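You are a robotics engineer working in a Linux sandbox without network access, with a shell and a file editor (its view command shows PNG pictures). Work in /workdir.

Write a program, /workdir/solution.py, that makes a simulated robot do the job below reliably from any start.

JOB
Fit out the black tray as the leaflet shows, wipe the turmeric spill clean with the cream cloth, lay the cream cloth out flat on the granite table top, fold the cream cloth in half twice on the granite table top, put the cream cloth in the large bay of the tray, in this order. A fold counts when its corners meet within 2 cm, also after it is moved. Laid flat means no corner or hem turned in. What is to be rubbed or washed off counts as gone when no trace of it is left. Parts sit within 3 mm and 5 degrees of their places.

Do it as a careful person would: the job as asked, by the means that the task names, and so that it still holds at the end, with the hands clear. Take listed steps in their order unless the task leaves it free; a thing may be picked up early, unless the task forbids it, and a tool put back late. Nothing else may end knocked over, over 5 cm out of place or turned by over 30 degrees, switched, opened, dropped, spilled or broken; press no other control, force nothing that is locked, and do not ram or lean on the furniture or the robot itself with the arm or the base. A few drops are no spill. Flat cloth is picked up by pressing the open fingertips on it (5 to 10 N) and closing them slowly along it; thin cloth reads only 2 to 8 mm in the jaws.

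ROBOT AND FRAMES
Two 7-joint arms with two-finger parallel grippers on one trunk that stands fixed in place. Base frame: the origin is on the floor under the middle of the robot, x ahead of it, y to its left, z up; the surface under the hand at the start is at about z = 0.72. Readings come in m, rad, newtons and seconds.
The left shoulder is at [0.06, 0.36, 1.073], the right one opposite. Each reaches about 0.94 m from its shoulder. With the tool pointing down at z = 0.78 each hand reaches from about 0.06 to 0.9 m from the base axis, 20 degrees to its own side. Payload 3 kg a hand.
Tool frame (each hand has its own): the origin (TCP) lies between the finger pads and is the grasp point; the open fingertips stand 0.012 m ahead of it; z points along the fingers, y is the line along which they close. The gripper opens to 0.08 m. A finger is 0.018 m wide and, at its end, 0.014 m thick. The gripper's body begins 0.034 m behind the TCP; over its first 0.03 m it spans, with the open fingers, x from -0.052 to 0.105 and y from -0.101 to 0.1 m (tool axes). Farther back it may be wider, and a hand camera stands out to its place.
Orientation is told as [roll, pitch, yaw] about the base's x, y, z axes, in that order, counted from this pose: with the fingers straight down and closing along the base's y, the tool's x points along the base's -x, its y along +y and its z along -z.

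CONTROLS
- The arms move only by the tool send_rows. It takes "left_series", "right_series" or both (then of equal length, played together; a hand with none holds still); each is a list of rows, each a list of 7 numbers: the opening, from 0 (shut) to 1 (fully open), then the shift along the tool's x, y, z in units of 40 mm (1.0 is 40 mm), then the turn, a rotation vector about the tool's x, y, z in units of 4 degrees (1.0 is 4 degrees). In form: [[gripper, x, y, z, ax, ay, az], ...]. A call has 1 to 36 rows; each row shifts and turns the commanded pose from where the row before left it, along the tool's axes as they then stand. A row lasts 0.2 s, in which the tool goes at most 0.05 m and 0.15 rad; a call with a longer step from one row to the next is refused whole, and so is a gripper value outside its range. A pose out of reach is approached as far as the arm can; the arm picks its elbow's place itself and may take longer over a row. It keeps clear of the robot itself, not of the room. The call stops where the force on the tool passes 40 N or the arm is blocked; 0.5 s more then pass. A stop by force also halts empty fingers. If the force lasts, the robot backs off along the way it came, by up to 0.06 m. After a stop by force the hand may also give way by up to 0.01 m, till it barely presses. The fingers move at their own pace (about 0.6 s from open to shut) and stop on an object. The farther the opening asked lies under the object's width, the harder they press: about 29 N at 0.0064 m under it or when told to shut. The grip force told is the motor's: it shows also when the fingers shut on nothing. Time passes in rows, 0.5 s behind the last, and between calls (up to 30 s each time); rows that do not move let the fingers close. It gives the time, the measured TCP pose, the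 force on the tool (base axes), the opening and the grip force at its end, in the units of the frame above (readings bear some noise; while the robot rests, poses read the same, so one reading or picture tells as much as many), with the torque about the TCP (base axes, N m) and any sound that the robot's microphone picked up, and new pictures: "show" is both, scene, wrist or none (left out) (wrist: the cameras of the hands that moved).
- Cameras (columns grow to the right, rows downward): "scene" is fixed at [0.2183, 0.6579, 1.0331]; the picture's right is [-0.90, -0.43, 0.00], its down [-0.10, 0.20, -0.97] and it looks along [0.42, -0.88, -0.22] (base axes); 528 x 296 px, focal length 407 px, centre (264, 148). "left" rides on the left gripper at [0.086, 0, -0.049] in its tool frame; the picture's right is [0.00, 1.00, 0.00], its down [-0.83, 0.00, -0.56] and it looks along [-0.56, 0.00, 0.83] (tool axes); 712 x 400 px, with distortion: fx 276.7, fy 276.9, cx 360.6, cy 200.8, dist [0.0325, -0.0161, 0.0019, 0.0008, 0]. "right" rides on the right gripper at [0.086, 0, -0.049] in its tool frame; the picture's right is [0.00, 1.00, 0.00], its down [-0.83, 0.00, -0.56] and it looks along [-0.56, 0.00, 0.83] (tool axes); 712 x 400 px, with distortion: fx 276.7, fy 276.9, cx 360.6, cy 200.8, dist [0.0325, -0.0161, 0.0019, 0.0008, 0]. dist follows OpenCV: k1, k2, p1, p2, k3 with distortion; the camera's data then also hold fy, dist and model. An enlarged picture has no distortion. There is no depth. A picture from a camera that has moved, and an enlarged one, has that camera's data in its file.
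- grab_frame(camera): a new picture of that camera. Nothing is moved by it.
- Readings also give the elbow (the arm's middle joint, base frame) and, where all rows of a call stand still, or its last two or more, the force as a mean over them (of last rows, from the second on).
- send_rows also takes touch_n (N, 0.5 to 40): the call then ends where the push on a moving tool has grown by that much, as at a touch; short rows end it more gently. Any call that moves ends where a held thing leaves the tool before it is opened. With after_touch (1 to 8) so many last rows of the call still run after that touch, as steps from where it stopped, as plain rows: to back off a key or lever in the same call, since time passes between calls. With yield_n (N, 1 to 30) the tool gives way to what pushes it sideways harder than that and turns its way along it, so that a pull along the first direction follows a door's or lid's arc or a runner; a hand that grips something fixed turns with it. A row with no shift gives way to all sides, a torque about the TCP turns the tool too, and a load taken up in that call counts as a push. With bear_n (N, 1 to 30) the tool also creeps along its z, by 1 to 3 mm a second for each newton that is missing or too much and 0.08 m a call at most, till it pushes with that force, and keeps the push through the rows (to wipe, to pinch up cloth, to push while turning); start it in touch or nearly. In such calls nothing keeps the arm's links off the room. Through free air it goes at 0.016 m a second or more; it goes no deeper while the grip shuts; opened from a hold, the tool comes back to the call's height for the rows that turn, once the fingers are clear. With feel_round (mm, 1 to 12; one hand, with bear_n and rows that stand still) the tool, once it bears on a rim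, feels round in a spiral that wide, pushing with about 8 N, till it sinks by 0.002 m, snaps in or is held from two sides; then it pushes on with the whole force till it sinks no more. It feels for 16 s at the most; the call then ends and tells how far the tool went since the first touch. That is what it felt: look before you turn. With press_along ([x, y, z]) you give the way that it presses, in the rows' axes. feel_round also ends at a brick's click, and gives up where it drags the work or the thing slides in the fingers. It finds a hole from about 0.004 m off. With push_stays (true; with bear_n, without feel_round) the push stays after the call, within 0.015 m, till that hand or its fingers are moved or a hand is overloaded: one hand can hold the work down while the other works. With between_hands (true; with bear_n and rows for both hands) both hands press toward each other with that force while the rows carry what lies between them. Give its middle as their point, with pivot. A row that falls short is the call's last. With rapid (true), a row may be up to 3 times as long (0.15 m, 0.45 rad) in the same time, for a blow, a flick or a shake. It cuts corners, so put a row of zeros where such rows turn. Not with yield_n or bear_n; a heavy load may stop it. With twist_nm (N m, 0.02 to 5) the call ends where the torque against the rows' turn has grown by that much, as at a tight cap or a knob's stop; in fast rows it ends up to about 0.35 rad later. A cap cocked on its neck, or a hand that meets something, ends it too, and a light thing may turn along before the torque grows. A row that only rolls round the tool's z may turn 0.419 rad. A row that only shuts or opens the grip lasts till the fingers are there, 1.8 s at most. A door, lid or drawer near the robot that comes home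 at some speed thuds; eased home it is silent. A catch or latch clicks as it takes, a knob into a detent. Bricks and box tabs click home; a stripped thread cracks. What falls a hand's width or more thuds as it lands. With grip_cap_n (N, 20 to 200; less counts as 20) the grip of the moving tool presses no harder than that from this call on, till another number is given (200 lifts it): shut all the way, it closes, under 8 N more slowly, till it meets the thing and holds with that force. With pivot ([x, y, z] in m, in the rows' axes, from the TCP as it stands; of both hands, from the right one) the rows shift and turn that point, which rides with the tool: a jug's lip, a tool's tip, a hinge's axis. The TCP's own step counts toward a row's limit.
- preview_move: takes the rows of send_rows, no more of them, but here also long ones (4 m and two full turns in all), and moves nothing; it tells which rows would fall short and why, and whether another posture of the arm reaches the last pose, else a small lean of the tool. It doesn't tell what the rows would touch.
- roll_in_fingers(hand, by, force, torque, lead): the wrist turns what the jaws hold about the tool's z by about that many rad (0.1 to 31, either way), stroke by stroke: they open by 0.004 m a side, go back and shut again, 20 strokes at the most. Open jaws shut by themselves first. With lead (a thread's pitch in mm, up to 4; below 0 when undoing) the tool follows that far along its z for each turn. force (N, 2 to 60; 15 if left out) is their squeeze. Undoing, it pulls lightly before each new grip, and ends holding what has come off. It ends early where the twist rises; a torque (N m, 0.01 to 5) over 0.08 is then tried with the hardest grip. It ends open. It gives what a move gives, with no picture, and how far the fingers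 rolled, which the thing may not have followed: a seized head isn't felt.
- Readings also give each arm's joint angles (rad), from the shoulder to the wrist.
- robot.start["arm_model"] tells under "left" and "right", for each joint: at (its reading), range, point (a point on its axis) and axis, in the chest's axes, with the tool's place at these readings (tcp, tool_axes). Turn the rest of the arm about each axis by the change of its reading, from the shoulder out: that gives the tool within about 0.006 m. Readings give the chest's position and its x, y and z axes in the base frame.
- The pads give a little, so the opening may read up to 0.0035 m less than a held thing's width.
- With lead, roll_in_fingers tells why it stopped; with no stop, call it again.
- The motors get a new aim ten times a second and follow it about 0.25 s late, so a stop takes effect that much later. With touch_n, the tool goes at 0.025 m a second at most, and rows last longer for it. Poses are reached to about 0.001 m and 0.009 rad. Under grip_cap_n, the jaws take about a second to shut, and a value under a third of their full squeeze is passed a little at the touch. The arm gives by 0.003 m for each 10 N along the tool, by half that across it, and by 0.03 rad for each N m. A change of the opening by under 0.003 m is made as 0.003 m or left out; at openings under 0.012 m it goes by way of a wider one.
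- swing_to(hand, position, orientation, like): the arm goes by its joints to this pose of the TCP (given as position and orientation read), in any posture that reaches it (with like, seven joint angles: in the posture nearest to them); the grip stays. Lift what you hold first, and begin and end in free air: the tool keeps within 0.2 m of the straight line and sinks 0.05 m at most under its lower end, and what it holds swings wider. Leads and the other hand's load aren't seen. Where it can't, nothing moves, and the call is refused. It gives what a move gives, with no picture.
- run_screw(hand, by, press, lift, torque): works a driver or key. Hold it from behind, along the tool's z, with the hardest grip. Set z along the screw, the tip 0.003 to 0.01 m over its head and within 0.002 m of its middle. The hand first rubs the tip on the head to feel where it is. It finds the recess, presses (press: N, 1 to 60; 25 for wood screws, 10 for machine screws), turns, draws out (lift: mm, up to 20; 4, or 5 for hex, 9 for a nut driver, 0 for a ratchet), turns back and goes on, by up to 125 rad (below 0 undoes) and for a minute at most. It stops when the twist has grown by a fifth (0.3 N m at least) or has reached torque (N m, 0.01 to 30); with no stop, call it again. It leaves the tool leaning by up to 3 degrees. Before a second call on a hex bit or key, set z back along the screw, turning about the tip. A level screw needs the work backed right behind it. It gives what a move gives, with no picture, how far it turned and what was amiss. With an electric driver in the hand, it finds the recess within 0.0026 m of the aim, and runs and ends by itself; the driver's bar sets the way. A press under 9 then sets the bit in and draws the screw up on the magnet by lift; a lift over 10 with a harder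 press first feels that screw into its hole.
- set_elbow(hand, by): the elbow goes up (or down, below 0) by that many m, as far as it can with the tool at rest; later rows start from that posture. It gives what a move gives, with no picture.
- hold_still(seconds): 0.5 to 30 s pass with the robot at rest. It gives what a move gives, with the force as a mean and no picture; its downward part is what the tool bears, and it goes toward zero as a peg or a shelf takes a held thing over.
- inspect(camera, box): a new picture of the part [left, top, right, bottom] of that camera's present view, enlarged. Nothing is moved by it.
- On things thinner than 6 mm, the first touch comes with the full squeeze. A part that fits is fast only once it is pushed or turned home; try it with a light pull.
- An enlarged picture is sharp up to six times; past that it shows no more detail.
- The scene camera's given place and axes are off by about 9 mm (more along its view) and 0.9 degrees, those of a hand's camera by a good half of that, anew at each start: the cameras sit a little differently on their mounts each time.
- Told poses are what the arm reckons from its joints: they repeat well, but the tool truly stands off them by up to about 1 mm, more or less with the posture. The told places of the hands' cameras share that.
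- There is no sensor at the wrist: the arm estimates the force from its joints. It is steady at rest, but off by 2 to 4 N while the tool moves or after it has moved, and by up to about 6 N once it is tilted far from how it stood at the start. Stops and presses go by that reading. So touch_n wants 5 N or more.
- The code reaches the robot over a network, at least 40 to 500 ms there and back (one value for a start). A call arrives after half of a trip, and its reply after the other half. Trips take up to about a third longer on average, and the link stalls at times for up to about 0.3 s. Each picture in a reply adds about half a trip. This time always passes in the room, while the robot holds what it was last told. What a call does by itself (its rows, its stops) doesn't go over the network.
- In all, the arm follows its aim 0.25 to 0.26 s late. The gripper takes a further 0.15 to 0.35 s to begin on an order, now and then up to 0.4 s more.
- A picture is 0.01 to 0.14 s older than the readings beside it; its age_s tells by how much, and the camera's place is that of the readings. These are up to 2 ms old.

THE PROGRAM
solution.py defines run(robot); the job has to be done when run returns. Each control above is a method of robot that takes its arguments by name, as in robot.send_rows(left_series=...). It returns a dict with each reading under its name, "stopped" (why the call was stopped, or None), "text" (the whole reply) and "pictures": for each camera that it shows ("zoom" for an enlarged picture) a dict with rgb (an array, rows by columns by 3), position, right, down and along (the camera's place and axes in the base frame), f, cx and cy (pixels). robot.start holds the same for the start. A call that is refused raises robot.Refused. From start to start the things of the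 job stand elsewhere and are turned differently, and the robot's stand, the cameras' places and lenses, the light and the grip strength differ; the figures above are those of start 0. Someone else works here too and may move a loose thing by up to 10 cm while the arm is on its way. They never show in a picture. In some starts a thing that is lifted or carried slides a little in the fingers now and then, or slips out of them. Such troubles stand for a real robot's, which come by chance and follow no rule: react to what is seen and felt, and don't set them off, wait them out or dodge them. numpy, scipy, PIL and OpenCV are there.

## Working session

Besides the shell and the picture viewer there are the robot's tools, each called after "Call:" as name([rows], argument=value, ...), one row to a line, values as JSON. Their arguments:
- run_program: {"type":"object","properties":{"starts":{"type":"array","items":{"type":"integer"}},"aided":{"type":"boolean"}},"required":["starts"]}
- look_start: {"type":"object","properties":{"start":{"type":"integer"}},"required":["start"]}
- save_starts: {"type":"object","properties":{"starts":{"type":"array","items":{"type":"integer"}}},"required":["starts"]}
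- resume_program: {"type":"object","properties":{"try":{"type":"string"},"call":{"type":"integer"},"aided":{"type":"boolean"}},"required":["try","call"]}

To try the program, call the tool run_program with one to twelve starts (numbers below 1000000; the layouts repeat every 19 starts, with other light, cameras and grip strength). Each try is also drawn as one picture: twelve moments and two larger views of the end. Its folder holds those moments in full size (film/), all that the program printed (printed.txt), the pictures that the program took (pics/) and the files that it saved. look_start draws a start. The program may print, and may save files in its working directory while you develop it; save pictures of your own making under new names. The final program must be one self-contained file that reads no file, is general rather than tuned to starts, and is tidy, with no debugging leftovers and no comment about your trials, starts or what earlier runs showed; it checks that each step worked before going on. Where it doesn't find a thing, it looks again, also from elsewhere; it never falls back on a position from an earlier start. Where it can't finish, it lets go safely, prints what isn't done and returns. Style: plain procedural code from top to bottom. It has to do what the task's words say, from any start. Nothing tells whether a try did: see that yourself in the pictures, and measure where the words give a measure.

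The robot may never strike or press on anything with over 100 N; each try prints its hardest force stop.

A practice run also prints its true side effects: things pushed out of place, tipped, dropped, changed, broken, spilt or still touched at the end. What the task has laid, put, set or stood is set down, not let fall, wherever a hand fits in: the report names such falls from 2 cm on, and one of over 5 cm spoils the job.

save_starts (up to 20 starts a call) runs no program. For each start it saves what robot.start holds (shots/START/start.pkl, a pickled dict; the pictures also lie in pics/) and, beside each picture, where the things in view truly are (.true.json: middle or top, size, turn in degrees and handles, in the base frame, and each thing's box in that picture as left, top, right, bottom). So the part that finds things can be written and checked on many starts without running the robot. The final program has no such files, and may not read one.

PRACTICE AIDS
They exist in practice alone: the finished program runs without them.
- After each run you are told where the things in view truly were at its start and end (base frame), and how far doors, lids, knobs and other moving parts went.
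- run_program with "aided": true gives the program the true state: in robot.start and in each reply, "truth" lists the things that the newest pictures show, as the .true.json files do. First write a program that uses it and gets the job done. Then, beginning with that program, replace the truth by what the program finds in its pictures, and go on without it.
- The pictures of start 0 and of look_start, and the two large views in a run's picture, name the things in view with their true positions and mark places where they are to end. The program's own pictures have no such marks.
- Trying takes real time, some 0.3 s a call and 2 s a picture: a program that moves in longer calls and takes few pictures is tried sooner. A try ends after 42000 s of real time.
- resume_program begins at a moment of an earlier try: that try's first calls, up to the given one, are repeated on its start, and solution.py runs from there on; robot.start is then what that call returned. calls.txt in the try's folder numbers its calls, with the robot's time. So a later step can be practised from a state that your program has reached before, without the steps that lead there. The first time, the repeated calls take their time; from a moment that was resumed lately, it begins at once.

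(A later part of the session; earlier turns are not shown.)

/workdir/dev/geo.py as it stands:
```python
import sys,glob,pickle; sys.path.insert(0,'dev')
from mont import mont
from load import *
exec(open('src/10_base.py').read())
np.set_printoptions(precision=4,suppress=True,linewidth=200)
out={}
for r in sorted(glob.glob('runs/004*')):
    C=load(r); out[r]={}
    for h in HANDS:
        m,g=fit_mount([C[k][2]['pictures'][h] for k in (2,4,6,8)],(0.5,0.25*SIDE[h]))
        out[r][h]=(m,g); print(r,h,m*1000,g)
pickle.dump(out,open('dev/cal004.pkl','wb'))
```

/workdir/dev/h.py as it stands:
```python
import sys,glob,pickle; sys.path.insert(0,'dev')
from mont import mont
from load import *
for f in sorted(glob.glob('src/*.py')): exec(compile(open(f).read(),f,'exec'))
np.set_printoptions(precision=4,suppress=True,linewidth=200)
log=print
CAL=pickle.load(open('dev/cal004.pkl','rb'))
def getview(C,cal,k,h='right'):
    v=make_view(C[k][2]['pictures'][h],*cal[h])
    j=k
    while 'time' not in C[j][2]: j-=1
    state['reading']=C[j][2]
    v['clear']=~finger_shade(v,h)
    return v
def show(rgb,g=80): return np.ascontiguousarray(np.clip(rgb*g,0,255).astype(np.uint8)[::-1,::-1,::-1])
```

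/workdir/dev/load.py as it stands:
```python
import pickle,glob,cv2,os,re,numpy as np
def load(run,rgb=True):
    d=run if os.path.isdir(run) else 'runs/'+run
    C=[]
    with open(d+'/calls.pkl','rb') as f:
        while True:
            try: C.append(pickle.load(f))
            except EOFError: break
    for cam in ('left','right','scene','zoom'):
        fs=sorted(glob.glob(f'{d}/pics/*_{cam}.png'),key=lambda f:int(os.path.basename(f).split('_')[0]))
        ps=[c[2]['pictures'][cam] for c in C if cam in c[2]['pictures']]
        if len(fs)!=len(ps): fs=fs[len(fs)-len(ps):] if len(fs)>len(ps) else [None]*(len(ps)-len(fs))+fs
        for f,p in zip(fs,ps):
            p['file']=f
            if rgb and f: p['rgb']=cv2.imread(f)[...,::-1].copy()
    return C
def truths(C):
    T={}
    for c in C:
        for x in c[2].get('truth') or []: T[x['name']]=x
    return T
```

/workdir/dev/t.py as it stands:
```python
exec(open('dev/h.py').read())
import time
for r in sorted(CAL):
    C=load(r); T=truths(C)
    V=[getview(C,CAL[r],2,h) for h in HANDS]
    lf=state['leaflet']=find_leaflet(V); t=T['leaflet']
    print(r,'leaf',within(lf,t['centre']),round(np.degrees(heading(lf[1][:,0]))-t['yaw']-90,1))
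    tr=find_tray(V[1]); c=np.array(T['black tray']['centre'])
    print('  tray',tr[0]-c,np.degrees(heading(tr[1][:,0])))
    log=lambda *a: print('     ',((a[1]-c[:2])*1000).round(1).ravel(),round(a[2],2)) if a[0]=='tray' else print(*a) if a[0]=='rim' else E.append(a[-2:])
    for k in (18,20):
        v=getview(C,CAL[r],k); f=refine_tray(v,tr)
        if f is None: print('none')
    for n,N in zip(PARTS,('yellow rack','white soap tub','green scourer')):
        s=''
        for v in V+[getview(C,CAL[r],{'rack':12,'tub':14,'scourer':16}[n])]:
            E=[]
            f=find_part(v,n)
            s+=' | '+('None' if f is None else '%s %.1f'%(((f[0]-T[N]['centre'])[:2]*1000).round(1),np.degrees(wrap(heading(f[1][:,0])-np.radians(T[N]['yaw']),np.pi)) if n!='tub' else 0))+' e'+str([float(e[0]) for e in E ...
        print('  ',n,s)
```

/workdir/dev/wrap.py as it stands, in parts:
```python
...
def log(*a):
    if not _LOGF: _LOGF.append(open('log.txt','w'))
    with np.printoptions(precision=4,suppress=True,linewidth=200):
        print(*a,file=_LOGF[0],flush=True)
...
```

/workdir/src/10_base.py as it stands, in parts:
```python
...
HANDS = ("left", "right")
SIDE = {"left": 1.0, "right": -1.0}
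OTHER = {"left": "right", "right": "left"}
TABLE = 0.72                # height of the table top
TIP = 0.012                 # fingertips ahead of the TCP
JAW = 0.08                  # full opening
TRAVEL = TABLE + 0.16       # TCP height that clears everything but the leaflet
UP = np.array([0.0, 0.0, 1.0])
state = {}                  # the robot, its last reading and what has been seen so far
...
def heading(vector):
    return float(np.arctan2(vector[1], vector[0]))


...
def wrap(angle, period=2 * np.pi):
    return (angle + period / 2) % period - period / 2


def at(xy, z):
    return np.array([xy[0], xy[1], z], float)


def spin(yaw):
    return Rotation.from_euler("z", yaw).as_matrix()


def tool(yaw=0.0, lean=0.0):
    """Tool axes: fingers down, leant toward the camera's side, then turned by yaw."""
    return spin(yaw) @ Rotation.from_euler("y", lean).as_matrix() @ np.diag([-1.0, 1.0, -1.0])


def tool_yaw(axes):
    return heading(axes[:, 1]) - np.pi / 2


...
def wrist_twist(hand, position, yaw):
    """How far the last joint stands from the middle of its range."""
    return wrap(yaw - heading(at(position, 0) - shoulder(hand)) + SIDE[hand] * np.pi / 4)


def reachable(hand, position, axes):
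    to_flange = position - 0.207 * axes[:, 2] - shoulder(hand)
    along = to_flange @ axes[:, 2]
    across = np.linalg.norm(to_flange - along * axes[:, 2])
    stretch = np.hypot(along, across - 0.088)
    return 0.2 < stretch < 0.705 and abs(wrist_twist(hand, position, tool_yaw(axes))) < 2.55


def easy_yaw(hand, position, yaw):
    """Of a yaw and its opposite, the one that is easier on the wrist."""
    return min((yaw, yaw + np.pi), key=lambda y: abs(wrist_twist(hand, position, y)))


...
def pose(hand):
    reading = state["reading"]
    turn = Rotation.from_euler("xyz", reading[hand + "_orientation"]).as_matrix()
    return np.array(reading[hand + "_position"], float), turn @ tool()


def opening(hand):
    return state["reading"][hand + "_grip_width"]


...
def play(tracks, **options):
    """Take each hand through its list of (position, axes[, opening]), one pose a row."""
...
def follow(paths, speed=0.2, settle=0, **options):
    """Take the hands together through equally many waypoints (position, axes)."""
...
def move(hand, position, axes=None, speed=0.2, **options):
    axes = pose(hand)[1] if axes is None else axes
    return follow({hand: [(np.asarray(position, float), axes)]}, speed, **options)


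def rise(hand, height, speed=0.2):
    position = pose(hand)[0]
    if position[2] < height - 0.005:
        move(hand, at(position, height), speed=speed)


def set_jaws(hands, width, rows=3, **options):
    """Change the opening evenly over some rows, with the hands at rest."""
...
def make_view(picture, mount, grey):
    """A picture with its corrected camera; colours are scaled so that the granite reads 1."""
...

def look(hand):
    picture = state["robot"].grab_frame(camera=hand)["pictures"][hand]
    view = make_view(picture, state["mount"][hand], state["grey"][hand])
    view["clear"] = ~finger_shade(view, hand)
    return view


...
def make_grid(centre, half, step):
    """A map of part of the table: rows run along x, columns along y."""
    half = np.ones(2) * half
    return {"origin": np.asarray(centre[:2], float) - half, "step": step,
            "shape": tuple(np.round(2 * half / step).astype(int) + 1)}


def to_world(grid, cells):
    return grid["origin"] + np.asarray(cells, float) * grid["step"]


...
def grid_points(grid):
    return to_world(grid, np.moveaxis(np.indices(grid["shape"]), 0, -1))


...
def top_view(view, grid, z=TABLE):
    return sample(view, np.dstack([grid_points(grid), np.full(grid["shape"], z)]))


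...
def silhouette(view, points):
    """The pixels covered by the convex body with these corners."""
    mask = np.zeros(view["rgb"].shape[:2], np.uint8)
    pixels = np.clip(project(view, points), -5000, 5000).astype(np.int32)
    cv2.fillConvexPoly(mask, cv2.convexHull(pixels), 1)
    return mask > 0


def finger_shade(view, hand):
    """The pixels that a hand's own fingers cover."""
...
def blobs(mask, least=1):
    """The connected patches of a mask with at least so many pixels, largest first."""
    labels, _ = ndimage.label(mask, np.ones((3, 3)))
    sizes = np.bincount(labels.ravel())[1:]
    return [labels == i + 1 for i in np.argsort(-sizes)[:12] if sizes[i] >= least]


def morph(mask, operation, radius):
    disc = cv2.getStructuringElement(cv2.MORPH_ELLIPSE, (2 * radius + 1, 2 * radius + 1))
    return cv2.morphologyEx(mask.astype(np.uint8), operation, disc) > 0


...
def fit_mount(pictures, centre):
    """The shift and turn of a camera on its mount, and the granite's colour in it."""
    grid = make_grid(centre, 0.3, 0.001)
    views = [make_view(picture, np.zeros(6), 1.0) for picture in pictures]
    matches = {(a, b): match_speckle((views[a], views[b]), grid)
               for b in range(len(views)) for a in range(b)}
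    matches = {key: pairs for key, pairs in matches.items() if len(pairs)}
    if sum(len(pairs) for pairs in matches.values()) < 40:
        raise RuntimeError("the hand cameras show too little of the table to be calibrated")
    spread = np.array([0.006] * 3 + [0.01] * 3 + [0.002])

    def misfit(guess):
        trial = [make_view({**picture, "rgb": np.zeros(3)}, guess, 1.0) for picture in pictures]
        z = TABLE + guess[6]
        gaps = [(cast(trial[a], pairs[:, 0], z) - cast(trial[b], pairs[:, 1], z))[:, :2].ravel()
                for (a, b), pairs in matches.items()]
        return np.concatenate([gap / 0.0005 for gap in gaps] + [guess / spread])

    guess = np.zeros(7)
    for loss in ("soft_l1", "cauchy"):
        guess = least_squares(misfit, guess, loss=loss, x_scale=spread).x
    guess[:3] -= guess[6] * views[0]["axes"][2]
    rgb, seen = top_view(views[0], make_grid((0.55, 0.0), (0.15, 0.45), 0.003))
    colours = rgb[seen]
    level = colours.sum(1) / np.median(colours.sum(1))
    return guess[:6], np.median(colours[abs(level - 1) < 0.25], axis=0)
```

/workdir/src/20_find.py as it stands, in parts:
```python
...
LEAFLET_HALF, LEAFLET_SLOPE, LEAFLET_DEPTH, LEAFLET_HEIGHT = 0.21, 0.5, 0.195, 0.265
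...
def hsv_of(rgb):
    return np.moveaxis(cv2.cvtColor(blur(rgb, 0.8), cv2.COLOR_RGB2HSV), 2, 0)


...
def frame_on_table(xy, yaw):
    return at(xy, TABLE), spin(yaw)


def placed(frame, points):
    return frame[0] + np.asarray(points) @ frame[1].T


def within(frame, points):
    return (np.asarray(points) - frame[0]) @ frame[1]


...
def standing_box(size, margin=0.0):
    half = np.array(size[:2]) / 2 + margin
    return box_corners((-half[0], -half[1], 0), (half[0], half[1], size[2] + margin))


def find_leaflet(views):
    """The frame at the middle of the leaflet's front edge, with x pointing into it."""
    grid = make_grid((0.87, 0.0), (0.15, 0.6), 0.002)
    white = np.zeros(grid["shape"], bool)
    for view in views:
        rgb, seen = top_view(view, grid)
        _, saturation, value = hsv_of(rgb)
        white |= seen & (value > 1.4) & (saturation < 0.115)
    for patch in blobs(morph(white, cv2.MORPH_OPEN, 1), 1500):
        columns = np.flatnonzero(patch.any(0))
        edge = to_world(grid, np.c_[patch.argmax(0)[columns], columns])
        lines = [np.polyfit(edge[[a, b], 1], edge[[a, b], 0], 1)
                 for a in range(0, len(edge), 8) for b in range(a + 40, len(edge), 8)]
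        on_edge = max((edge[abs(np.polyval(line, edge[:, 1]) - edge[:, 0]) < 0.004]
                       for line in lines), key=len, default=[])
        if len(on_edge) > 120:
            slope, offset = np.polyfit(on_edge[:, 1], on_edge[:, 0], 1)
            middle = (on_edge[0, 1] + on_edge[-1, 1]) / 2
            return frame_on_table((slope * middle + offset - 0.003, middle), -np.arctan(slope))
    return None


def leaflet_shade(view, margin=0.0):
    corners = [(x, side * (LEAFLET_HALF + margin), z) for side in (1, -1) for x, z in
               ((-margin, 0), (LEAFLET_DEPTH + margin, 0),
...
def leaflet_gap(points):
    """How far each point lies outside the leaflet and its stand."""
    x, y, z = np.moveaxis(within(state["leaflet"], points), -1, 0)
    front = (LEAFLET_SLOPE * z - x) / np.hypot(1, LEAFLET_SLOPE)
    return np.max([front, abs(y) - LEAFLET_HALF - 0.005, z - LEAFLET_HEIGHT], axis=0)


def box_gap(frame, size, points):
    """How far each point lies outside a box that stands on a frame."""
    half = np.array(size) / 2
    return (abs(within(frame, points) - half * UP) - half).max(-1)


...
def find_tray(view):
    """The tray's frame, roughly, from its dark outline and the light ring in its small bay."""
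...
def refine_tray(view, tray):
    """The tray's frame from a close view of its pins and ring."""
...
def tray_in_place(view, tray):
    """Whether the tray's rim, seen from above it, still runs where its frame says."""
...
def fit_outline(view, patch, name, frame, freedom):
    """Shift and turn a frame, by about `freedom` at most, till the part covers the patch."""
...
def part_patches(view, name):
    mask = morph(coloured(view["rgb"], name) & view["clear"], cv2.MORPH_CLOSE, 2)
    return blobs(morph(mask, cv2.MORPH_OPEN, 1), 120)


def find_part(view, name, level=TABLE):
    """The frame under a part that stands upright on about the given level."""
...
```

View /workdir/view/a.png

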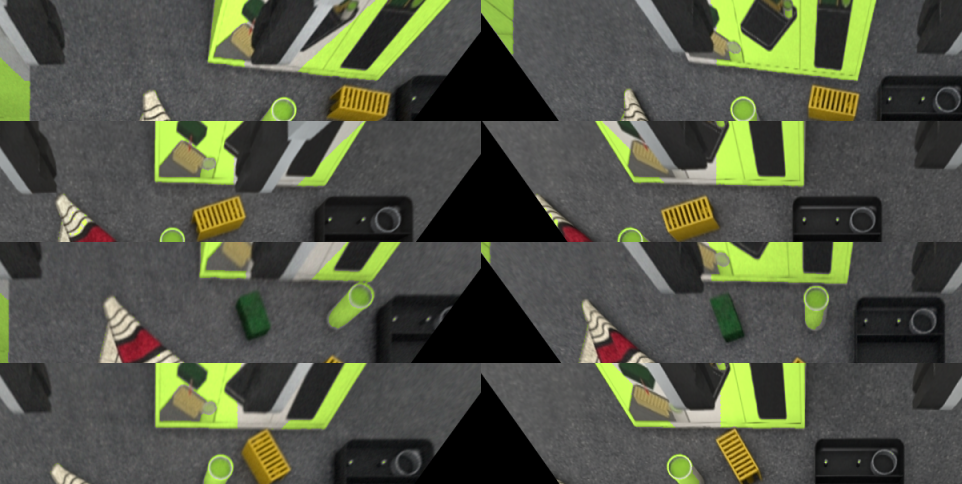

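```bash
cd /workdir && cat > dev/ed.py <<'E'
import re
def sub(f,a,b):
    s=open(f).read(); assert s.count(a)==1,(s.count(a),a); open(f,'w').write(s.replace(a,b))
def func(f,new):
    """replace top-level functions by name"""
    s=open(f).read()
    for blk in re.split(r'\n\n\n(?=def )',new.strip('\n')):
        name=re.match(r'def (\w+)',blk).group(1)
        m=re.search(r'^def %s\(.*?(?=\n\n\n\S|\n*\Z)'%name,s,re.S|re.M)
        s=s[:m.start()]+blk+s[m.end():] if m else s.rstrip('\n')+'\n\n\n'+blk+'\n'
    open(f,'w').write(s)
def drop(f,name):
    s=open(f).read(); m=re.search(r'\n\n\ndef %s\(.*?(?=\n\n\n\S|\n*\Z)'%name,s,re.S); open(f,'w').write(s[:m.start()]+s[m.end():])
E
python3 - <<'E'
import sys; sys.path.insert(0,'dev')
from ed import *
func('src/20_find.py','''
def find_leaflet(views):
    """The frame at the middle of the leaflet's front edge, with x pointing into it."""
    grid = make_grid((0.87, 0.0), (0.15, 0.6), 0.002)
    edge = np.zeros(grid["shape"], bool)
    for view in views:
        rgb, seen = top_view(view, grid)
        _, saturation, value = hsv_of(rgb)
        white = morph(seen & (value > 1.4) & (saturation < 0.125), cv2.MORPH_CLOSE, 1)
        for patch in blobs(white, 600):
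            edge |= patch & (np.cumsum(patch, 0) == 1) & np.roll(seen, 2, 0)
    edge = to_world(grid, np.argwhere(edge.T)[:, ::-1])
    lines = [np.polyfit((a[1], b[1]), (a[0], b[0]), 1)
             for a in edge[::10] for b in edge[::10] if b[1] - a[1] > 0.1]
    edge = max((edge[abs(np.polyval(line, edge[:, 1]) - edge[:, 0]) < 0.004] for line in lines),
               key=len, default=edge[:0])
    edge = max((edge[abs(edge[:, 1] - y) < LEAFLET_HALF + 0.01] for y in edge[:, 1]),
               key=len, default=edge)
    if len(edge) < 100 or np.ptp(edge[:, 1]) < 1.7 * LEAFLET_HALF:
        return None
    slope, offset = np.polyfit(edge[:, 1], edge[:, 0], 1)
    middle = (edge[0, 1] + edge[-1, 1]) / 2
    return frame_on_table((slope * middle + offset - 0.003, middle), -np.arctan(slope))
''')
sub('src/10_base.py','''    spread = np.array([0.006] * 3 + [0.01] * 3 + [0.002])

    def misfit(guess):
        trial = [make_view({**picture, "rgb": np.zeros(3)}, guess, 1.0) for picture in pictures]
''','''    # Unknown are the mount, the table's height and the arm's own small error in each view.
    spread = np.array([0.005] * 3 + [0.007] * 3 + [0.001]
                      + ([0.0005] * 3 + [0.0015] * 3) * len(pictures))

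    def misfit(guess):
        trial = [make_view({**picture, "rgb": np.zeros(3)}, guess[:6] + error, 1.0)
                 for picture, error in zip(pictures, guess[7:].reshape(-1, 6))]
''')
sub('src/10_base.py','''        return np.concatenate([gap / 0.0005 for gap in gaps] + [guess / spread])

    guess = np.zeros(7)
    for loss in ("soft_l1", "cauchy"):
        guess = least_squares(misfit, guess, loss=loss, x_scale=spread).x
''','''        return np.r_[weights * np.concatenate(gaps) / 0.0007, guess / spread], np.concatenate(gaps)

    guess, weights = np.zeros(len(spread)), 0.05
    for tolerance in (0.004, 0.002, 0.001, 0.0005, 0.0005):
        guess = least_squares(lambda g: misfit(g)[0], guess, x_scale=spread, max_nfev=4).x
        weights = 1 / (1 + (misfit(guess)[1] / tolerance) ** 2)
''')
E
time python3 dev/geo.py | grep right; python3 dev/t.py
```

```text
runs/004_start19 right [ 2.6336  1.2925  3.2902 -2.8886  9.5488  1.9912] [80.4688 83.1992 82.543 ]
runs/004_start21 right [  1.0348   0.0208   4.0915 -10.9824  -9.5046  -2.0025] [91.5625 89.1094 87.6484]
runs/004_start25 right [-0.1295  1.4162  5.1346 -7.5778  1.6095 -2.7   ] [75.7412 80.6602 86.4375]
runs/004_start28 right [ 2.22   -2.0968 -2.1701  6.1368 -0.3    -7.188 ] [69.5625 70.6807 70.5625]
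runs/004_start29 right [ 3.3684 -4.0412 -3.5759 -3.9753  4.9218  0.4867] [65.209  61.125  60.0938]
runs/004_start32 right [-4.001  -2.8639 -4.732   0.4695 -6.2934 -2.1081] [73.0273 73.7734 72.6729]
runs/004_start34 right [-1.1104 -2.5738  0.2837 10.241   4.9642  2.6389] [70.9111 70.7578 70.1562]
runs/004_start37 right [ 2.5573 -2.323   4.8062 -1.2572  0.0539 -2.6379] [67.3828 71.1958 74.8794]
runs/004_start19 leaf [0.0949 0.0093 0.133 ] -0.2
  tray [-0.     0.002 -0.013] -1.4033418597069752e-14
      [-0.5 -1.4 -0.2 -1.1 -0.5 -1.1] -0.46
none
   rack  | [ 0.2 -2.3] -1.1 e[1.14] | [ 0.7 -3.6] -0.3 e[1.06] | [-0.4 -2.1] -0.6 e[0.53]
   tub  | [-0.5 -2.3] 0.0 e[0.53] | [ 0.6 -3.7] 0.0 e[0.41] | [-0.4 -2.6] 0.0 e[0.22]
   scourer  | None e[0.62] | [-0.7 -3. ] 0.2 e[0.57] | [-0.9 -2.3] -0.3 e[0.34]
runs/004_start21 leaf [ 0.0953 -0.0005  0.133 ] 0.5
  tray [-0.004 -0.001 -0.013] -1.4033418597069752e-14
      [-0.4  0.5 -0.3  0.7 -0.4  0.7] -0.14
none
   rack  | [ 0.4 -0.5] -0.8 e[0.74] | [-1.2  0.9] -0.9 e[1.0] | [-1.1  0.1] 0.1 e[0.5]
   tub  | [-0.6  0.1] 0.0 e[0.43] | [-1.3  0.8] 0.0 e[0.57] | [-1.6  0.7] 0.0 e[0.39]
   scourer  | [ 0.8 -0. ] -1.5 e[0.83] | [-0.5  0.1] -0.6 e[0.62] | [-1.1  0. ] 0.1 e[0.32]
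runs/004_start25 leaf [0.0956 0.0023 0.133 ] 0.0
  tray [-0.006  0.008 -0.013] 0.0
      [-2.1  0.2 -1.7  1.1 -2.1  1.6] -0.32
none
   rack  | [-1.8 -1.8] -0.6 e[0.95] | [-2.7  1.3] -0.5 e[0.58] | [-1.6  0.2] -0.4 e[0.44]
   tub  | [-0.  -3.8] 0.0 e[0.76] | [-3.   0.5] 0.0 e[0.59] | [-1.8  0.4] 0.0 e[0.25]
   scourer  | [ 0.4 -2.2] -0.5 e[0.57] | [-4.1 -0. ] 1.5 e[0.88] | [-2.  -0.4] 0.6 e[0.33]
runs/004_start28 leaf [0.0959 0.0031 0.133 ] 0.4
  tray [-0.003 -0.    -0.013] 0.0
      [-1.2 -1.  -0.8 -0.2 -1.2  0.1] -0.32
      [-1.4  0.9 -0.3  0.5 -1.4  1.4] -0.96
   rack  | [-1.2 -1.8] -0.9 e[0.89] | [ 0.3 -2.3] 0.2 e[1.21] | [-1.4 -1.8] -0.1 e[0.39]
   tub  | [-1.3 -1.4] 0.0 e[0.27] | [-0.5 -1.8] 0.0 e[0.62] | [-1.4 -1.2] 0.0 e[0.24]
   scourer  | [-0.9 -1.3] -1.6 e[1.16] | [ 0. -2.] -0.3 e[0.8] | [-0.5 -1.6] -0.1 e[0.29]
runs/004_start29 leaf [ 0.0939 -0.003   0.133 ] -0.3
  tray [-0.002 -0.004 -0.013] -1.4033418597069752e-14
      [ 0.7 -0.9  1.  -0.7  0.7 -0.5] -0.25
      [ 0.3  0.3  1.  -0.2  0.3 -0.6] -0.71
   rack  | [-1.  -1.8] -0.5 e[0.98] | [ 1.2 -0.8] 0.3 e[0.9] | [-0.  -0.8] -0.6 e[0.36]
   tub  | [-0.2 -1. ] 0.0 e[0.3] | [1.9 0.3] 0.0 e[0.59] | [ 0.5 -0.4] 0.0 e[0.26, 9.59]
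   scourer  | [-1.  -1.9] 1.4 e[0.57] | [ 1.2 -1.1] -0.2 e[0.85] | [-0.1 -1.4] 0.0 e[0.21]
runs/004_start32 leaf [0.0949 0.0004 0.133 ] 0.2
  tray [-0.006  0.002 -0.013] -1.4033418597069752e-14
      [ 0.7 -0.4  1.   0.2  0.7  0.5] -0.21
      [ 0.8  0.1  1.4 -0.2  0.8 -1.1] -0.37
   rack  | [ 0.8 -0.7] -0.4 e[0.85] | [0.9 0.3] 0.7 e[0.73] | [ 0.7 -0.9] 0.3 e[0.48]
   tub  | [ 1.5 -2. ] 0.0 e[0.57] | None e[0.52] | None e[0.29]
   scourer  | [-0.4 -1.6] 0.5 e[0.8] | [ 0.4 -0.3] 0.3 e[0.76] | [ 0.7 -1. ] 0.5 e[0.24]
runs/004_start34 leaf [ 0.0941 -0.0045  0.133 ] -0.3
  tray [-0.004  0.007 -0.013] -1.4033418597069752e-14
      [-0.9  0.1 -0.5  0.6 -0.9  0.7] -0.33
      [-1.6  1.6 -0.4  1.5 -1.6  2.6] -1.05
   rack  | [ 1.5 -1.4] 0.0 e[0.9] | [-0.8 -0.2] 1.3 e[0.69] | [-1.  -0.4] 0.1 e[0.59]
   tub  | [ 1.  -0.8] 0.0 e[0.42] | [-1.2 -0.5] 0.0 e[0.72] | None e[0.17]
   scourer  | [ 1.3 -2.3] 1.6 e[1.12] | [-1. -2.] 1.1 e[0.83] | [-0.6 -0.6] 0.6 e[0.4]
runs/004_start37 leaf [0.0912 0.0004 0.133 ] -0.1
  tray [-0.003  0.007 -0.013] -1.4033418597069752e-14
      [1.4 1.8 1.6 2.  1.4 1.6] -0.38
none
   rack  | [ 1.1 -1.5] 0.1 e[0.97] | [2.6 1.2] 0.9 e[0.71] | [1.2 1. ] 0.3 e[0.38]
   tub  | [ 2.3 -1.1] 0.0 e[0.36] | [3.4 1.4] 0.0 e[0.6] | [1.5 1.2] 0.0 e[0.26]
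   scourer  | None e[0.48] | [2.8 0.6] 0.6 e[0.91] | [1.3 1.1] 0.5 e[0.27]
real	0m32.427s
user	0m38.499s
sys	0m3.040s
```

```bash
cd /workdir && cat > src/30_parts.py <<'E'


# ---------------------------------------------------------------- looking round

def rest_pose(hand):
    return np.array([0.36, 0.38 * SIDE[hand], TABLE + 0.3]), tool()


def park(*hands):
    away = [hand for hand in hands if np.linalg.norm(pose(hand)[0] - rest_pose(hand)[0]) > 0.02]
    for hand in away:
        rise(hand, TRAVEL)
    if away:
        follow({hand: [rest_pose(hand)] for hand in away})


def look_from(hand, position, axes):
    """Bring a hand's camera somewhere, keeping high on the way, and take a picture."""
    rise(hand, min(position[2], TRAVEL))
    move(hand, position, axes, settle=1)
    return look(hand)


def survey():
    """Views over the whole table, taken one by one for as long as more are asked for."""
    for hand, x, y, lean in (("right", 0.46, -0.2, -0.15), ("left", 0.46, 0.2, -0.15),
                             ("right", 0.5, -0.05, 0.4), ("right", 0.6, -0.35, 0.2),
                             ("left", 0.55, 0.3, 0.4)):
        park(OTHER[hand])
        yield look_from(hand, (x, y, TABLE + 0.32), tool(0, lean))


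def calibrate():
    """Learn how each hand camera sits from views of the granite, and find the leaflet."""
    stations = (((0.60, 0.20, 0.28), 0.0, 0.45), ((0.58, 0.36, 0.18), 1.5, 0.0),
                ((0.42, 0.19, 0.18), 2.7, 0.0), ((0.36, 0.36, 0.18), 0.5, 0.0),
                ((0.46, 0.20, 0.32), 0.0, -0.15))
    pictures = {hand: [] for hand in HANDS}
    for (x, y, height), inward, lean in stations:
        follow({hand: [(np.array([x, y * SIDE[hand], TABLE + height]),
                        tool(-inward * SIDE[hand], lean))] for hand in HANDS},
               settle=2, show="wrist")
        for hand in HANDS:
            pictures[hand].insert(0, state["reading"]["pictures"][hand])
    views = []
    for hand in HANDS:
        state["mount"][hand], state["grey"][hand] = fit_mount(pictures[hand], (0.5, 0.22 * SIDE[hand]))
        log("mount", state["mount"][hand], state["grey"][hand])
        views.append(hand_view(hand, pictures[hand][0]))
    more = survey()
    while (leaflet := find_leaflet(views)) is None:
        views.append(next(more, None))
        if views[-1] is None:
            raise RuntimeError("the leaflet was not found")
    state["leaflet"] = leaflet
    log("leaflet", leaflet[0])
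    for view in views:
        note_things(view)


def note_things(view):
    """Remember where a view shows the parts that are still loose, and an unknown tray."""
    for name in PARTS:
        if name not in state["seated"]:
            state["parts"][name] = find_part(view, name) or state["parts"].get(name)
    if state["tray"] is None:
        state["tray"] = find_tray(view)


def locate_tray():
    """Measure the tray from close above its small bay; search for it if it is not there."""
    views = survey()
    park("left")
    while True:
        tray = state["tray"]
        if tray is not None:
            over = placed(tray, (0.135, 0.005, 0.12))
            view = look_from("right", over, tool(easy_yaw("right", over, heading(tray[1][:, 0]))))
            state["tray"] = refine_tray(view, tray)
            if state["tray"] is not None:
                return
        view = next(views, None)
        if view is None:
            raise RuntimeError("the tray was not found")
        note_things(view)


def locate_part(name):
    """Where a part was last seen; it is searched for if that is not known."""
    views = survey()
    while state["parts"].get(name) is None:
        view = next(views, None)
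        if view is None:
            raise RuntimeError(f"the {name} was not found standing upright")
        note_things(view)
    return state["parts"][name]


# ---------------------------------------------------------------- fitting out the tray

def hand_outline(width):
    """Points on the outside of a hand with its jaws so far apart, in tool axes."""
    fingers = [(x, side * (width / 2 + y), z) for x in (-0.009, 0, 0.009) for side in (1, -1)
               for y, z in ((0, TIP), (0.014, TIP), (0.016, -0.01), (0.027, -0.028))]
    body = [(x, y, -0.035) for x in (-0.03, 0.03) for y in np.linspace(-0.101, 0.101, 9)]
    camera = [(0.105, y, -0.035) for y in (-0.025, 0.025)]
    return np.array(fingers + body + camera)


def plan_grasp(name, frame):
    """The plainest grasp that is in reach and clear of the part's neighbours."""
    size, depth = PARTS[name]["size"], PARTS[name]["depth"]
    top = placed(frame, size[2] * UP)
    yaws = heading(frame[1][:, 0]) + np.arange(0, 2 * np.pi, np.pi / (12 if name == "tub" else 1))
    options = []
    for lean, roll in ((0, 0), (0.25, 0), (-0.25, 0), (0.5, 0), (-0.5, 0),
                       (0, 0.15), (0, -0.15), (0, 0.3), (0, -0.3)):
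        for hand in HANDS:
            for yaw in yaws:
                axes = tool(yaw, lean) @ Rotation.from_euler("x", roll).as_matrix()
                direct = hand == "right" and lean == roll == 0
                sunk = depth if direct else min(0.014 + 0.02 * abs(roll), size[2] - 0.045 * abs(roll))
                position = top + (TIP - sunk) * UP
                if not all(reachable(hand, position + lift * UP, axes) for lift in (0, 0.07)):
                    continue
                for width in (size[1] + 0.018, size[1] + 0.008):
                    points = placed((position, axes), hand_outline(width))
                    gap = min([leaflet_gap(points).min()]
                              + [box_gap(other, PARTS[n]["size"], points).min()
                                 for n, other in state["parts"].items() if n != name and other])
                    cost = (2 * (not direct) + 2 * abs(lean) + 8 * abs(roll) - 10 * width
                            + 0.2 * abs(wrist_twist(hand, position, yaw))
                            + 2000 * max(0, 0.004 - gap))
                    options.append({"cost": cost, "hand": hand, "position": position, "axes": axes,
                                    "width": width, "direct": direct, "roll": roll, "gap": gap})
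    best = min(options, key=lambda option: option["cost"], default=None)
    if best is None or best["gap"] < -0.008:
        raise RuntimeError(f"the {name} lies where no hand can take it")
    return best


def pick_part(name):
    """Take hold of a part. Gives the grasp, or None where the part was not as expected."""
    frame = locate_part(name)
    for _ in range(4):
        grasp = plan_grasp(name, frame)
        hand = grasp["hand"]
        log("grasp", name, {k: v for k, v in grasp.items() if k != "axes"}, tool_yaw(grasp["axes"]))
        park(OTHER[hand])
        state["grip"][hand] = JAW
        over = grasp["position"] + 0.06 * UP
        if np.linalg.norm(pose(hand)[0] - over) > 0.05:
            rise(hand, TRAVEL)
            move(hand, at(over, TRAVEL), grasp["axes"])
        view = look_from(hand, over, grasp["axes"])
        state["parts"][name] = None
        note_things(view)
        before, frame = frame, state["parts"][name]
        if frame is None:
            return None
        turn = 0 if name == "tub" else wrap(heading(frame[1][:, 0]) - heading(before[1][:, 0]), np.pi)
        if np.linalg.norm(frame[0] - before[0]) < 0.012 and abs(turn) < 0.15:
            break
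    else:
        return None
    position, axes = grasp["position"] + frame[0] - before[0], spin(turn) @ grasp["axes"]
    state["grip"][hand] = grasp["width"]
    move(hand, position + 0.028 * UP, axes, settle=1)
    move(hand, position, axes, speed=0.03, touch_n=10)
    landed = pose(hand)[0][2] < position[2] + 0.004
    if landed:
        set_jaws([hand], 0.0, rows=1, grip_cap_n=25)
        state["reading"] = state["robot"].hold_still(seconds=0.5)
    state["parts"][name] = None
    if not (landed and holds_part(hand, name)):
        let_go(hand)
        return None
    position, axes = pose(hand)
    upright = axes.T @ spin(tool_yaw(axes))
    upright = Rotation.from_euler("x", grasp["roll"]).as_matrix() @ upright
    top = within((position, axes), placed(frame, PARTS[name]["size"][2] * UP)) * [1, 0, 1]
    return {**grasp, "held": (top - upright[:, 2] * PARTS[name]["size"][2], upright)}


def holds_part(hand, name):
    return -0.014 < opening(hand) - PARTS[name]["size"][1] < 0.005


def let_go(hand, width=JAW):
    set_jaws([hand], width, rows=1)
    move(hand, pose(hand)[0] + 0.03 * UP, speed=0.08)


def measure_hold(hand, name, held, view):
    """How a part sits in the fingers now, as a frame in tool axes; None if it is not there."""
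    hand_frame = pose(hand)
    frame = placed(hand_frame, held[0]), hand_frame[1] @ held[1]
    near = silhouette(view, placed(frame, standing_box(PARTS[name]["size"])))
    patches = [patch for patch in part_patches(view, name) if near[patch].mean() > 0.5]
    if not patches or not holds_part(hand, name):
        return None
    freedom = (0.006, 0.001, 0.004, 0.005, 0.08, 1e-4 if name == "tub" else 0.01)
    for _ in range(2):
        frame, error, cut = fit_outline(view, np.any(patches, axis=0), name, frame, freedom)
    now = within(hand_frame, frame[0]), hand_frame[1].T @ frame[1]
    log("hold", name, held[0], now[0], Rotation.from_matrix(held[1].T @ now[1]).as_rotvec(), error, cut)
    return now if error < 0.0015 else held


def hand_pose_for(frame, held):
    """The pose of the hand that brings a held part to a frame."""
    axes = frame[1] @ held[1].T
    return frame[0] - axes @ held[0], axes


def carry(hand, name, held, goal):
    """Carry a part low over the table and round the leaflet, to just above a frame."""
    position, axes = pose(hand)
    start = placed((position, axes), held[0])
    lane = min(start[0], goal[0][0], state["leaflet"][0][0] - 0.11)
    route = np.array([start, (lane, start[1], 0), (lane, goal[0][1], 0), goal[0]])
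    height = TABLE + 0.044
    tub = state["parts"].get("tub")
    if name != "tub":
        way = np.concatenate([np.linspace(a, b, 20) for a, b in zip(route, route[1:])])
        if tub is None or np.linalg.norm((way - tub[0])[:, :2], axis=1).min() < 0.095:
            height = TABLE + 0.06
    turns = [axes @ held[1]] * 2 + [goal[1]] * 2
    poses = [hand_pose_for((at(point, height), turn), held) for point, turn in zip(route, turns)]
    move(hand, *poses[0], speed=0.08)
    return holds_part(hand, name) and follow({hand: poses[1:]}, speed=0.15, settle=1)


def lower_part(hand, held, goal, clearance):
    """Lower a held part onto a frame till it touches; gives the height at which it stands."""
    position, axes = hand_pose_for(goal, held)
    for _ in range(2):
        move(hand, position + clearance * UP, axes, speed=0.08, settle=2)
    move(hand, position - 0.002 * UP, axes, speed=0.01, touch_n=7)
    return pose(hand)[0][2] - position[2]


def free_spot(hand):
    """A frame on bare granite where both hands reach well."""
    grid = make_grid((0.5, 0.0), (0.22, 0.25), 0.004)
    points = np.dstack([grid_points(grid), np.full(grid["shape"], TABLE)])
    free = state["bare"].copy()
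    for name, frame in state["parts"].items():
        if frame is not None:
            free &= box_gap(frame, PARTS[name]["size"], points) > 0.005
    room = ndimage.distance_transform_edt(np.pad(free, 1))[1:-1, 1:-1] * grid["step"]
    cost = np.linalg.norm(points[..., :2] - (0.55, 0.0), axis=2) + 10 * np.maximum(0, 0.085 - room)
    return frame_on_table(points.reshape(-1, 3)[cost.argmin()], 0.0)


def map_bare_granite():
    grid = make_grid((0.5, 0.0), (0.22, 0.25), 0.004)
    park("left")
    rgb, seen = top_view(look_from("right", (0.36, 0.0, TABLE + 0.32), tool(0, 0.1)), grid)
    _, saturation, value = hsv_of(rgb)
    state["bare"] = seen & ~morph((saturation > 0.1) | (value < 0.6), cv2.MORPH_OPEN, 1)


def seat_of(name):
    return placed(state["tray"], PARTS[name]["seat"]), state["tray"][1] @ spin(np.pi / 2)


def press_home(name):
    """Push a part down with the fingertips on its top."""
    seat = seat_of(name)
    top = placed(seat, PARTS[name]["size"][2] * UP)
    set_jaws(["right"], 0.034, rows=1)
    move("right", top + (TIP + 0.013) * UP, speed=0.08)
    move("right", top + (TIP - 0.003) * UP, speed=0.015, touch_n=6)
    log("press", pose("right")[0][2] - TIP - top[2])
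    if pose("right")[0][2] - TIP - top[2] < 0.007:
        play({"right": [pose("right")] * 8}, bear_n=28)
    log("press", pose("right")[0][2] - TIP - top[2])
    move("right", top + 0.04 * UP, speed=0.08)


def part_is_seated(name):
    """Look at a part from above its seat and measure how it sits."""
    seat = seat_of(name)
    over = placed(seat, (PARTS[name]["size"][2] + 0.07) * UP)
    state["grip"]["right"] = JAW
    view = look_from("right", over, tool(easy_yaw("right", over, heading(seat[1][:, 0]))))
    frame = find_part(view, name, seat[0][2])
    if frame is None:
        return False
    turn = 0 if name == "tub" else wrap(heading(frame[1][:, 0]) - heading(seat[1][:, 0]), np.pi)
    log("seated", name, frame[0] - seat[0], np.degrees(turn), tray_in_place(view, state["tray"]))
    return np.linalg.norm(frame[0] - seat[0]) < 0.0022 and abs(turn) < np.radians(3)


def seat_part(name, held):
    """Bring the part in the right hand to its seat and let go of it there."""
    seat = seat_of(name)
    if abs(wrist_twist("right", seat[0], heading(seat[1][:, 0]))) > np.pi / 2:
        seat = seat[0], seat[1] @ spin(np.pi)
    if carry("right", name, held, seat):
        view = look("right")
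        log(tray_in_place(view, state["tray"]))
        held = measure_hold("right", name, held, view)
    else:
        held = None
    if held is None:
        let_go("right")
        return False
    standing = lower_part("right", held, seat, 0.006 if name == "scourer" else 0.016)
    log("standing", standing)
    if standing > 0.007:
        play({"right": [pose("right")] * 4}, bear_n=10, feel_round=4)
    let_go("right", PARTS[name]["size"][1] + 0.01)
    if name != "scourer":
        press_home(name)
    return part_is_seated(name)


def relay_part(name, grasp):
    """Set a part down where the right hand can take it squarely."""
    hand, spot = grasp["hand"], free_spot(grasp["hand"])
    if carry(hand, name, grasp["held"], spot):
        lower_part(hand, grasp["held"], spot, 0.012)
        state["parts"][name] = spot
    let_go(hand)


def fit_out_tray():
    locate_tray()
    for name in PARTS:
        for _ in range(8):
            if not plan_grasp(name, locate_part(name))["direct"]:
                map_bare_granite()
            grasp = pick_part(name)
            if grasp is None:
                continue
            if not grasp["direct"]:
                relay_part(name, grasp)
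            elif seat_part(name, grasp["held"]):
                state["seated"].add(name)
                state["parts"][name] = seat_of(name)
                break
        else:
            raise RuntimeError(f"the {name} would not sit in its place")
E
cat > src/90_run.py <<'E'


def begin(robot):
    state.clear()
    state.update(robot=robot, reading=robot.start, grip={hand: JAW for hand in HANDS},
                 mount={}, grey={}, tray=None, parts={}, seated=set())


def run(robot):
    begin(robot)
    calibrate()
    fit_out_tray()
    park(*HANDS)
    dump_state()
E
python3 - <<'E'
import sys; sys.path.insert(0,'dev')
from ed import *
sub('src/10_base.py','''def look(hand):
    picture = state["robot"].grab_frame(camera=hand)["pictures"][hand]
    view = make_view(picture, state["mount"][hand], state["grey"][hand])
    view["clear"] = ~finger_shade(view, hand)
    return view
''','''def hand_view(hand, picture):
    view = make_view(picture, state["mount"][hand], state["grey"][hand])
    view["clear"] = ~finger_shade(view, hand)
    return view


def look(hand):
    return hand_view(hand, state["robot"].grab_frame(camera=hand)["pictures"][hand])
''')
open('dev/wrap.py','a').write('''
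def dump_state():
    _pk.dump({k:v for k,v in state.items() if k not in ('robot','reading')},open('state_%d.pkl'%state['robot'].n,'wb'))
''')
E
cat > dev/build.sh <<'E'
#!/bin/bash
# build.sh [extra files]: development build
cd /workdir; cat src/*.py "$@" dev/wrap.py > solution.py; python3 -m py_compile solution.py; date
E
chmod +x dev/build.sh; dev/build.sh
```

```text
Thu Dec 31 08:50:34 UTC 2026
```

Call:
run_program(starts=[0,13,15,5], aided=true)

```text
start 0: the program ran to its end; ended at 128 s after 77 calls; force stops 0; side effects: none; picture: runs/005_start0/film.png
truly, at the start (base frame, m): yellow rack middle [0.742, -0.272, 0.734], turned -100.0 degrees; white soap tub middle [0.706, -0.069, 0.742], turned -57.0 degrees; green scourer middle [0.601, -0.287, 0.73], turned 88.0 degrees; cream cloth middle [0.582, 0.195, 0.725], its own corners [[0.594, 0.227, 0.725], [0.382, 0.143, 0.724], [0.515, 0.233, 0.722], [0.785, 0.244, 0.721]], 57% lying open; turmeric spill middle [0.59, -0.15, 0.72], turned -90.0 degrees; granite table top top [0.65, -0.15, 0.72], turned -90.0 degrees; large bay of the tray top [0.603, -0.485, 0.724], turned -90.0 degrees; black tray middle [0.645, -0.485, 0.733], turned -90.0 degrees
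truly, at the end (base frame, m): yellow rack middle [0.762, -0.448, 0.738], turned -90.0 degrees; white soap tub middle [0.762, -0.55, 0.746], turned -42.0 degrees; green scourer middle [0.762, -0.449, 0.762], turned 89.0 degrees; cream cloth middle [0.582, 0.195, 0.725], its own corners [[0.594, 0.227, 0.725], [0.382, 0.143, 0.724], [0.515, 0.233, 0.722], [0.785, 0.244, 0.721]], 57% lying open; turmeric spill middle [0.59, -0.15, 0.72], turned -90.0 degrees; granite table top top [0.65, -0.15, 0.72], turned -90.0 degrees; large bay of the tray top [0.603, -0.485, 0.724], turned -90.0 degrees; black tray middle [0.646, -0.485, 0.733], turned -90.0 degrees

start 13: the program crashed; ended at 202 s after 116 calls; force stops 0; side effects: none; picture: runs/005_start13/film.png
truly, at the start (base frame, m): yellow rack middle [0.587, 0.029, 0.734], turned -69.0 degrees; white soap tub middle [0.837, 0.151, 0.742], turned -99.0 degrees; green scourer middle [0.741, -0.135, 0.73], turned -85.0 degrees; cream cloth middle [0.656, 0.339, 0.725], its own corners [[0.664, 0.372, 0.725], [0.464, 0.264, 0.724], [0.585, 0.369, 0.722], [0.852, 0.411, 0.721]], 57% lying open; turmeric spill middle [0.64, 0.0, 0.72], turned -90.0 degrees; granite table top top [0.7, 0.0, 0.72], turned -90.0 degrees; large bay of the tray top [0.652, -0.335, 0.724], turned -90.0 degrees; black tray middle [0.695, -0.335, 0.733], turned -90.0 degrees
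truly, at the end (base frame, m): yellow rack middle [0.823, -0.298, 0.738], turned -91.0 degrees; white soap tub middle [0.837, 0.151, 0.742], turned -99.0 degrees; green scourer middle [0.741, -0.135, 0.73], turned -85.0 degrees; cream cloth middle [0.656, 0.339, 0.725], its own corners [[0.664, 0.372, 0.725], [0.464, 0.264, 0.724], [0.585, 0.369, 0.722], [0.852, 0.411, 0.721]], 57% lying open; turmeric spill middle [0.64, 0.0, 0.72], turned -90.0 degrees; granite table top top [0.7, 0.0, 0.72], turned -90.0 degrees; large bay of the tray top [0.664, -0.333, 0.724], turned -91.0 degrees; black tray middle [0.707, -0.334, 0.733], turned -91.0 degrees; leaflet middle [1.008, 0.0, 0.853], turned -88.0 degrees
Traceback (most recent call last):
  File "solution.py", line 986, in run
    try: _run(spy)
         ~~~~^^^^^
  File "solution.py", line 953, in run
    fit_out_tray()
    ~~~~~~~~~~~~^^
  File "solution.py", line 941, in fit_out_tray
    raise RuntimeError(f"the {name} would not sit in its place")
RuntimeError: the rack would not sit in its place

start 15: the program crashed; ended at 206 s after 108 calls; force stops 0; side effects: none; picture: runs/005_start15/film.png
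truly, at the start (base frame, m): yellow rack middle [0.791, -0.035, 0.734], turned 85.0 degrees; white soap tub middle [0.738, 0.125, 0.742], turned -113.0 degrees; green scourer middle [0.633, -0.111, 0.73], turned 153.0 degrees; cream cloth middle [0.634, 0.313, 0.725], its own corners [[0.633, 0.348, 0.725], [0.47, 0.189, 0.724], [0.558, 0.323, 0.722], [0.803, 0.436, 0.721]], 57% lying open; turmeric spill middle [0.59, -0.05, 0.72], turned -90.0 degrees; granite table top top [0.65, -0.05, 0.72], turned -90.0 degrees; large bay of the tray top [0.602, -0.385, 0.724], turned -90.0 degrees; black tray middle [0.645, -0.385, 0.733], turned -90.0 degrees
truly, at the end (base frame, m): yellow rack middle [0.768, -0.347, 0.738], turned 90.0 degrees; white soap tub middle [0.738, 0.125, 0.742], turned -113.0 degrees; green scourer middle [0.633, -0.111, 0.73], turned 153.0 degrees; cream cloth middle [0.634, 0.313, 0.725], its own corners [[0.633, 0.348, 0.725], [0.47, 0.189, 0.724], [0.558, 0.323, 0.722], [0.803, 0.436, 0.721]], 57% lying open; turmeric spill middle [0.59, -0.05, 0.72], turned -90.0 degrees; granite table top top [0.65, -0.05, 0.72], turned -90.0 degrees; black tray middle [0.652, -0.384, 0.733], turned -90.0 degrees; leaflet middle [0.949, 0.029, 0.853], turned -87.0 degrees
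Traceback (most recent call last):
  File "solution.py", line 986, in run
    try: _run(spy)
         ~~~~^^^^^
  File "solution.py", line 953, in run
    fit_out_tray()
    ~~~~~~~~~~~~^^
  File "solution.py", line 941, in fit_out_tray
    raise RuntimeError(f"the {name} would not sit in its place")
RuntimeError: the rack would not sit in its place

start 5: the program ran to its end; ended at 175 s after 96 calls; force stops 0; side effects: none; picture: runs/005_start5/film.png
truly, at the start (base frame, m): yellow rack middle [0.586, -0.119, 0.734], turned 1.0 degrees; white soap tub middle [0.559, 0.0, 0.742], turned -94.0 degrees; green scourer middle [0.778, -0.011, 0.73], turned -40.0 degrees; cream cloth middle [0.642, 0.249, 0.725], its own corners [[0.645, 0.281, 0.724], [0.47, 0.136, 0.724], [0.566, 0.263, 0.722], [0.818, 0.361, 0.721]], 57% lying open; turmeric spill middle [0.59, -0.05, 0.72], turned -90.0 degrees; granite table top top [0.65, -0.05, 0.72], turned -90.0 degrees; large bay of the tray top [0.602, -0.385, 0.724], turned -90.0 degrees; black tray middle [0.645, -0.385, 0.733], turned -90.0 degrees
truly, at the end (base frame, m): yellow rack middle [0.761, -0.347, 0.738], turned 90.0 degrees; white soap tub middle [0.76, -0.449, 0.746], turned -84.0 degrees; green scourer middle [0.761, -0.348, 0.762], turned 90.0 degrees; cream cloth middle [0.642, 0.249, 0.725], its own corners [[0.645, 0.281, 0.724], [0.47, 0.136, 0.724], [0.566, 0.263, 0.722], [0.818, 0.361, 0.721]], 57% lying open; turmeric spill middle [0.59, -0.05, 0.72], turned -90.0 degrees; granite table top top [0.65, -0.05, 0.72], turned -90.0 degrees; large bay of the tray top [0.602, -0.385, 0.724], turned -90.0 degrees; black tray middle [0.645, -0.385, 0.733], turned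 -90.0 degrees
```

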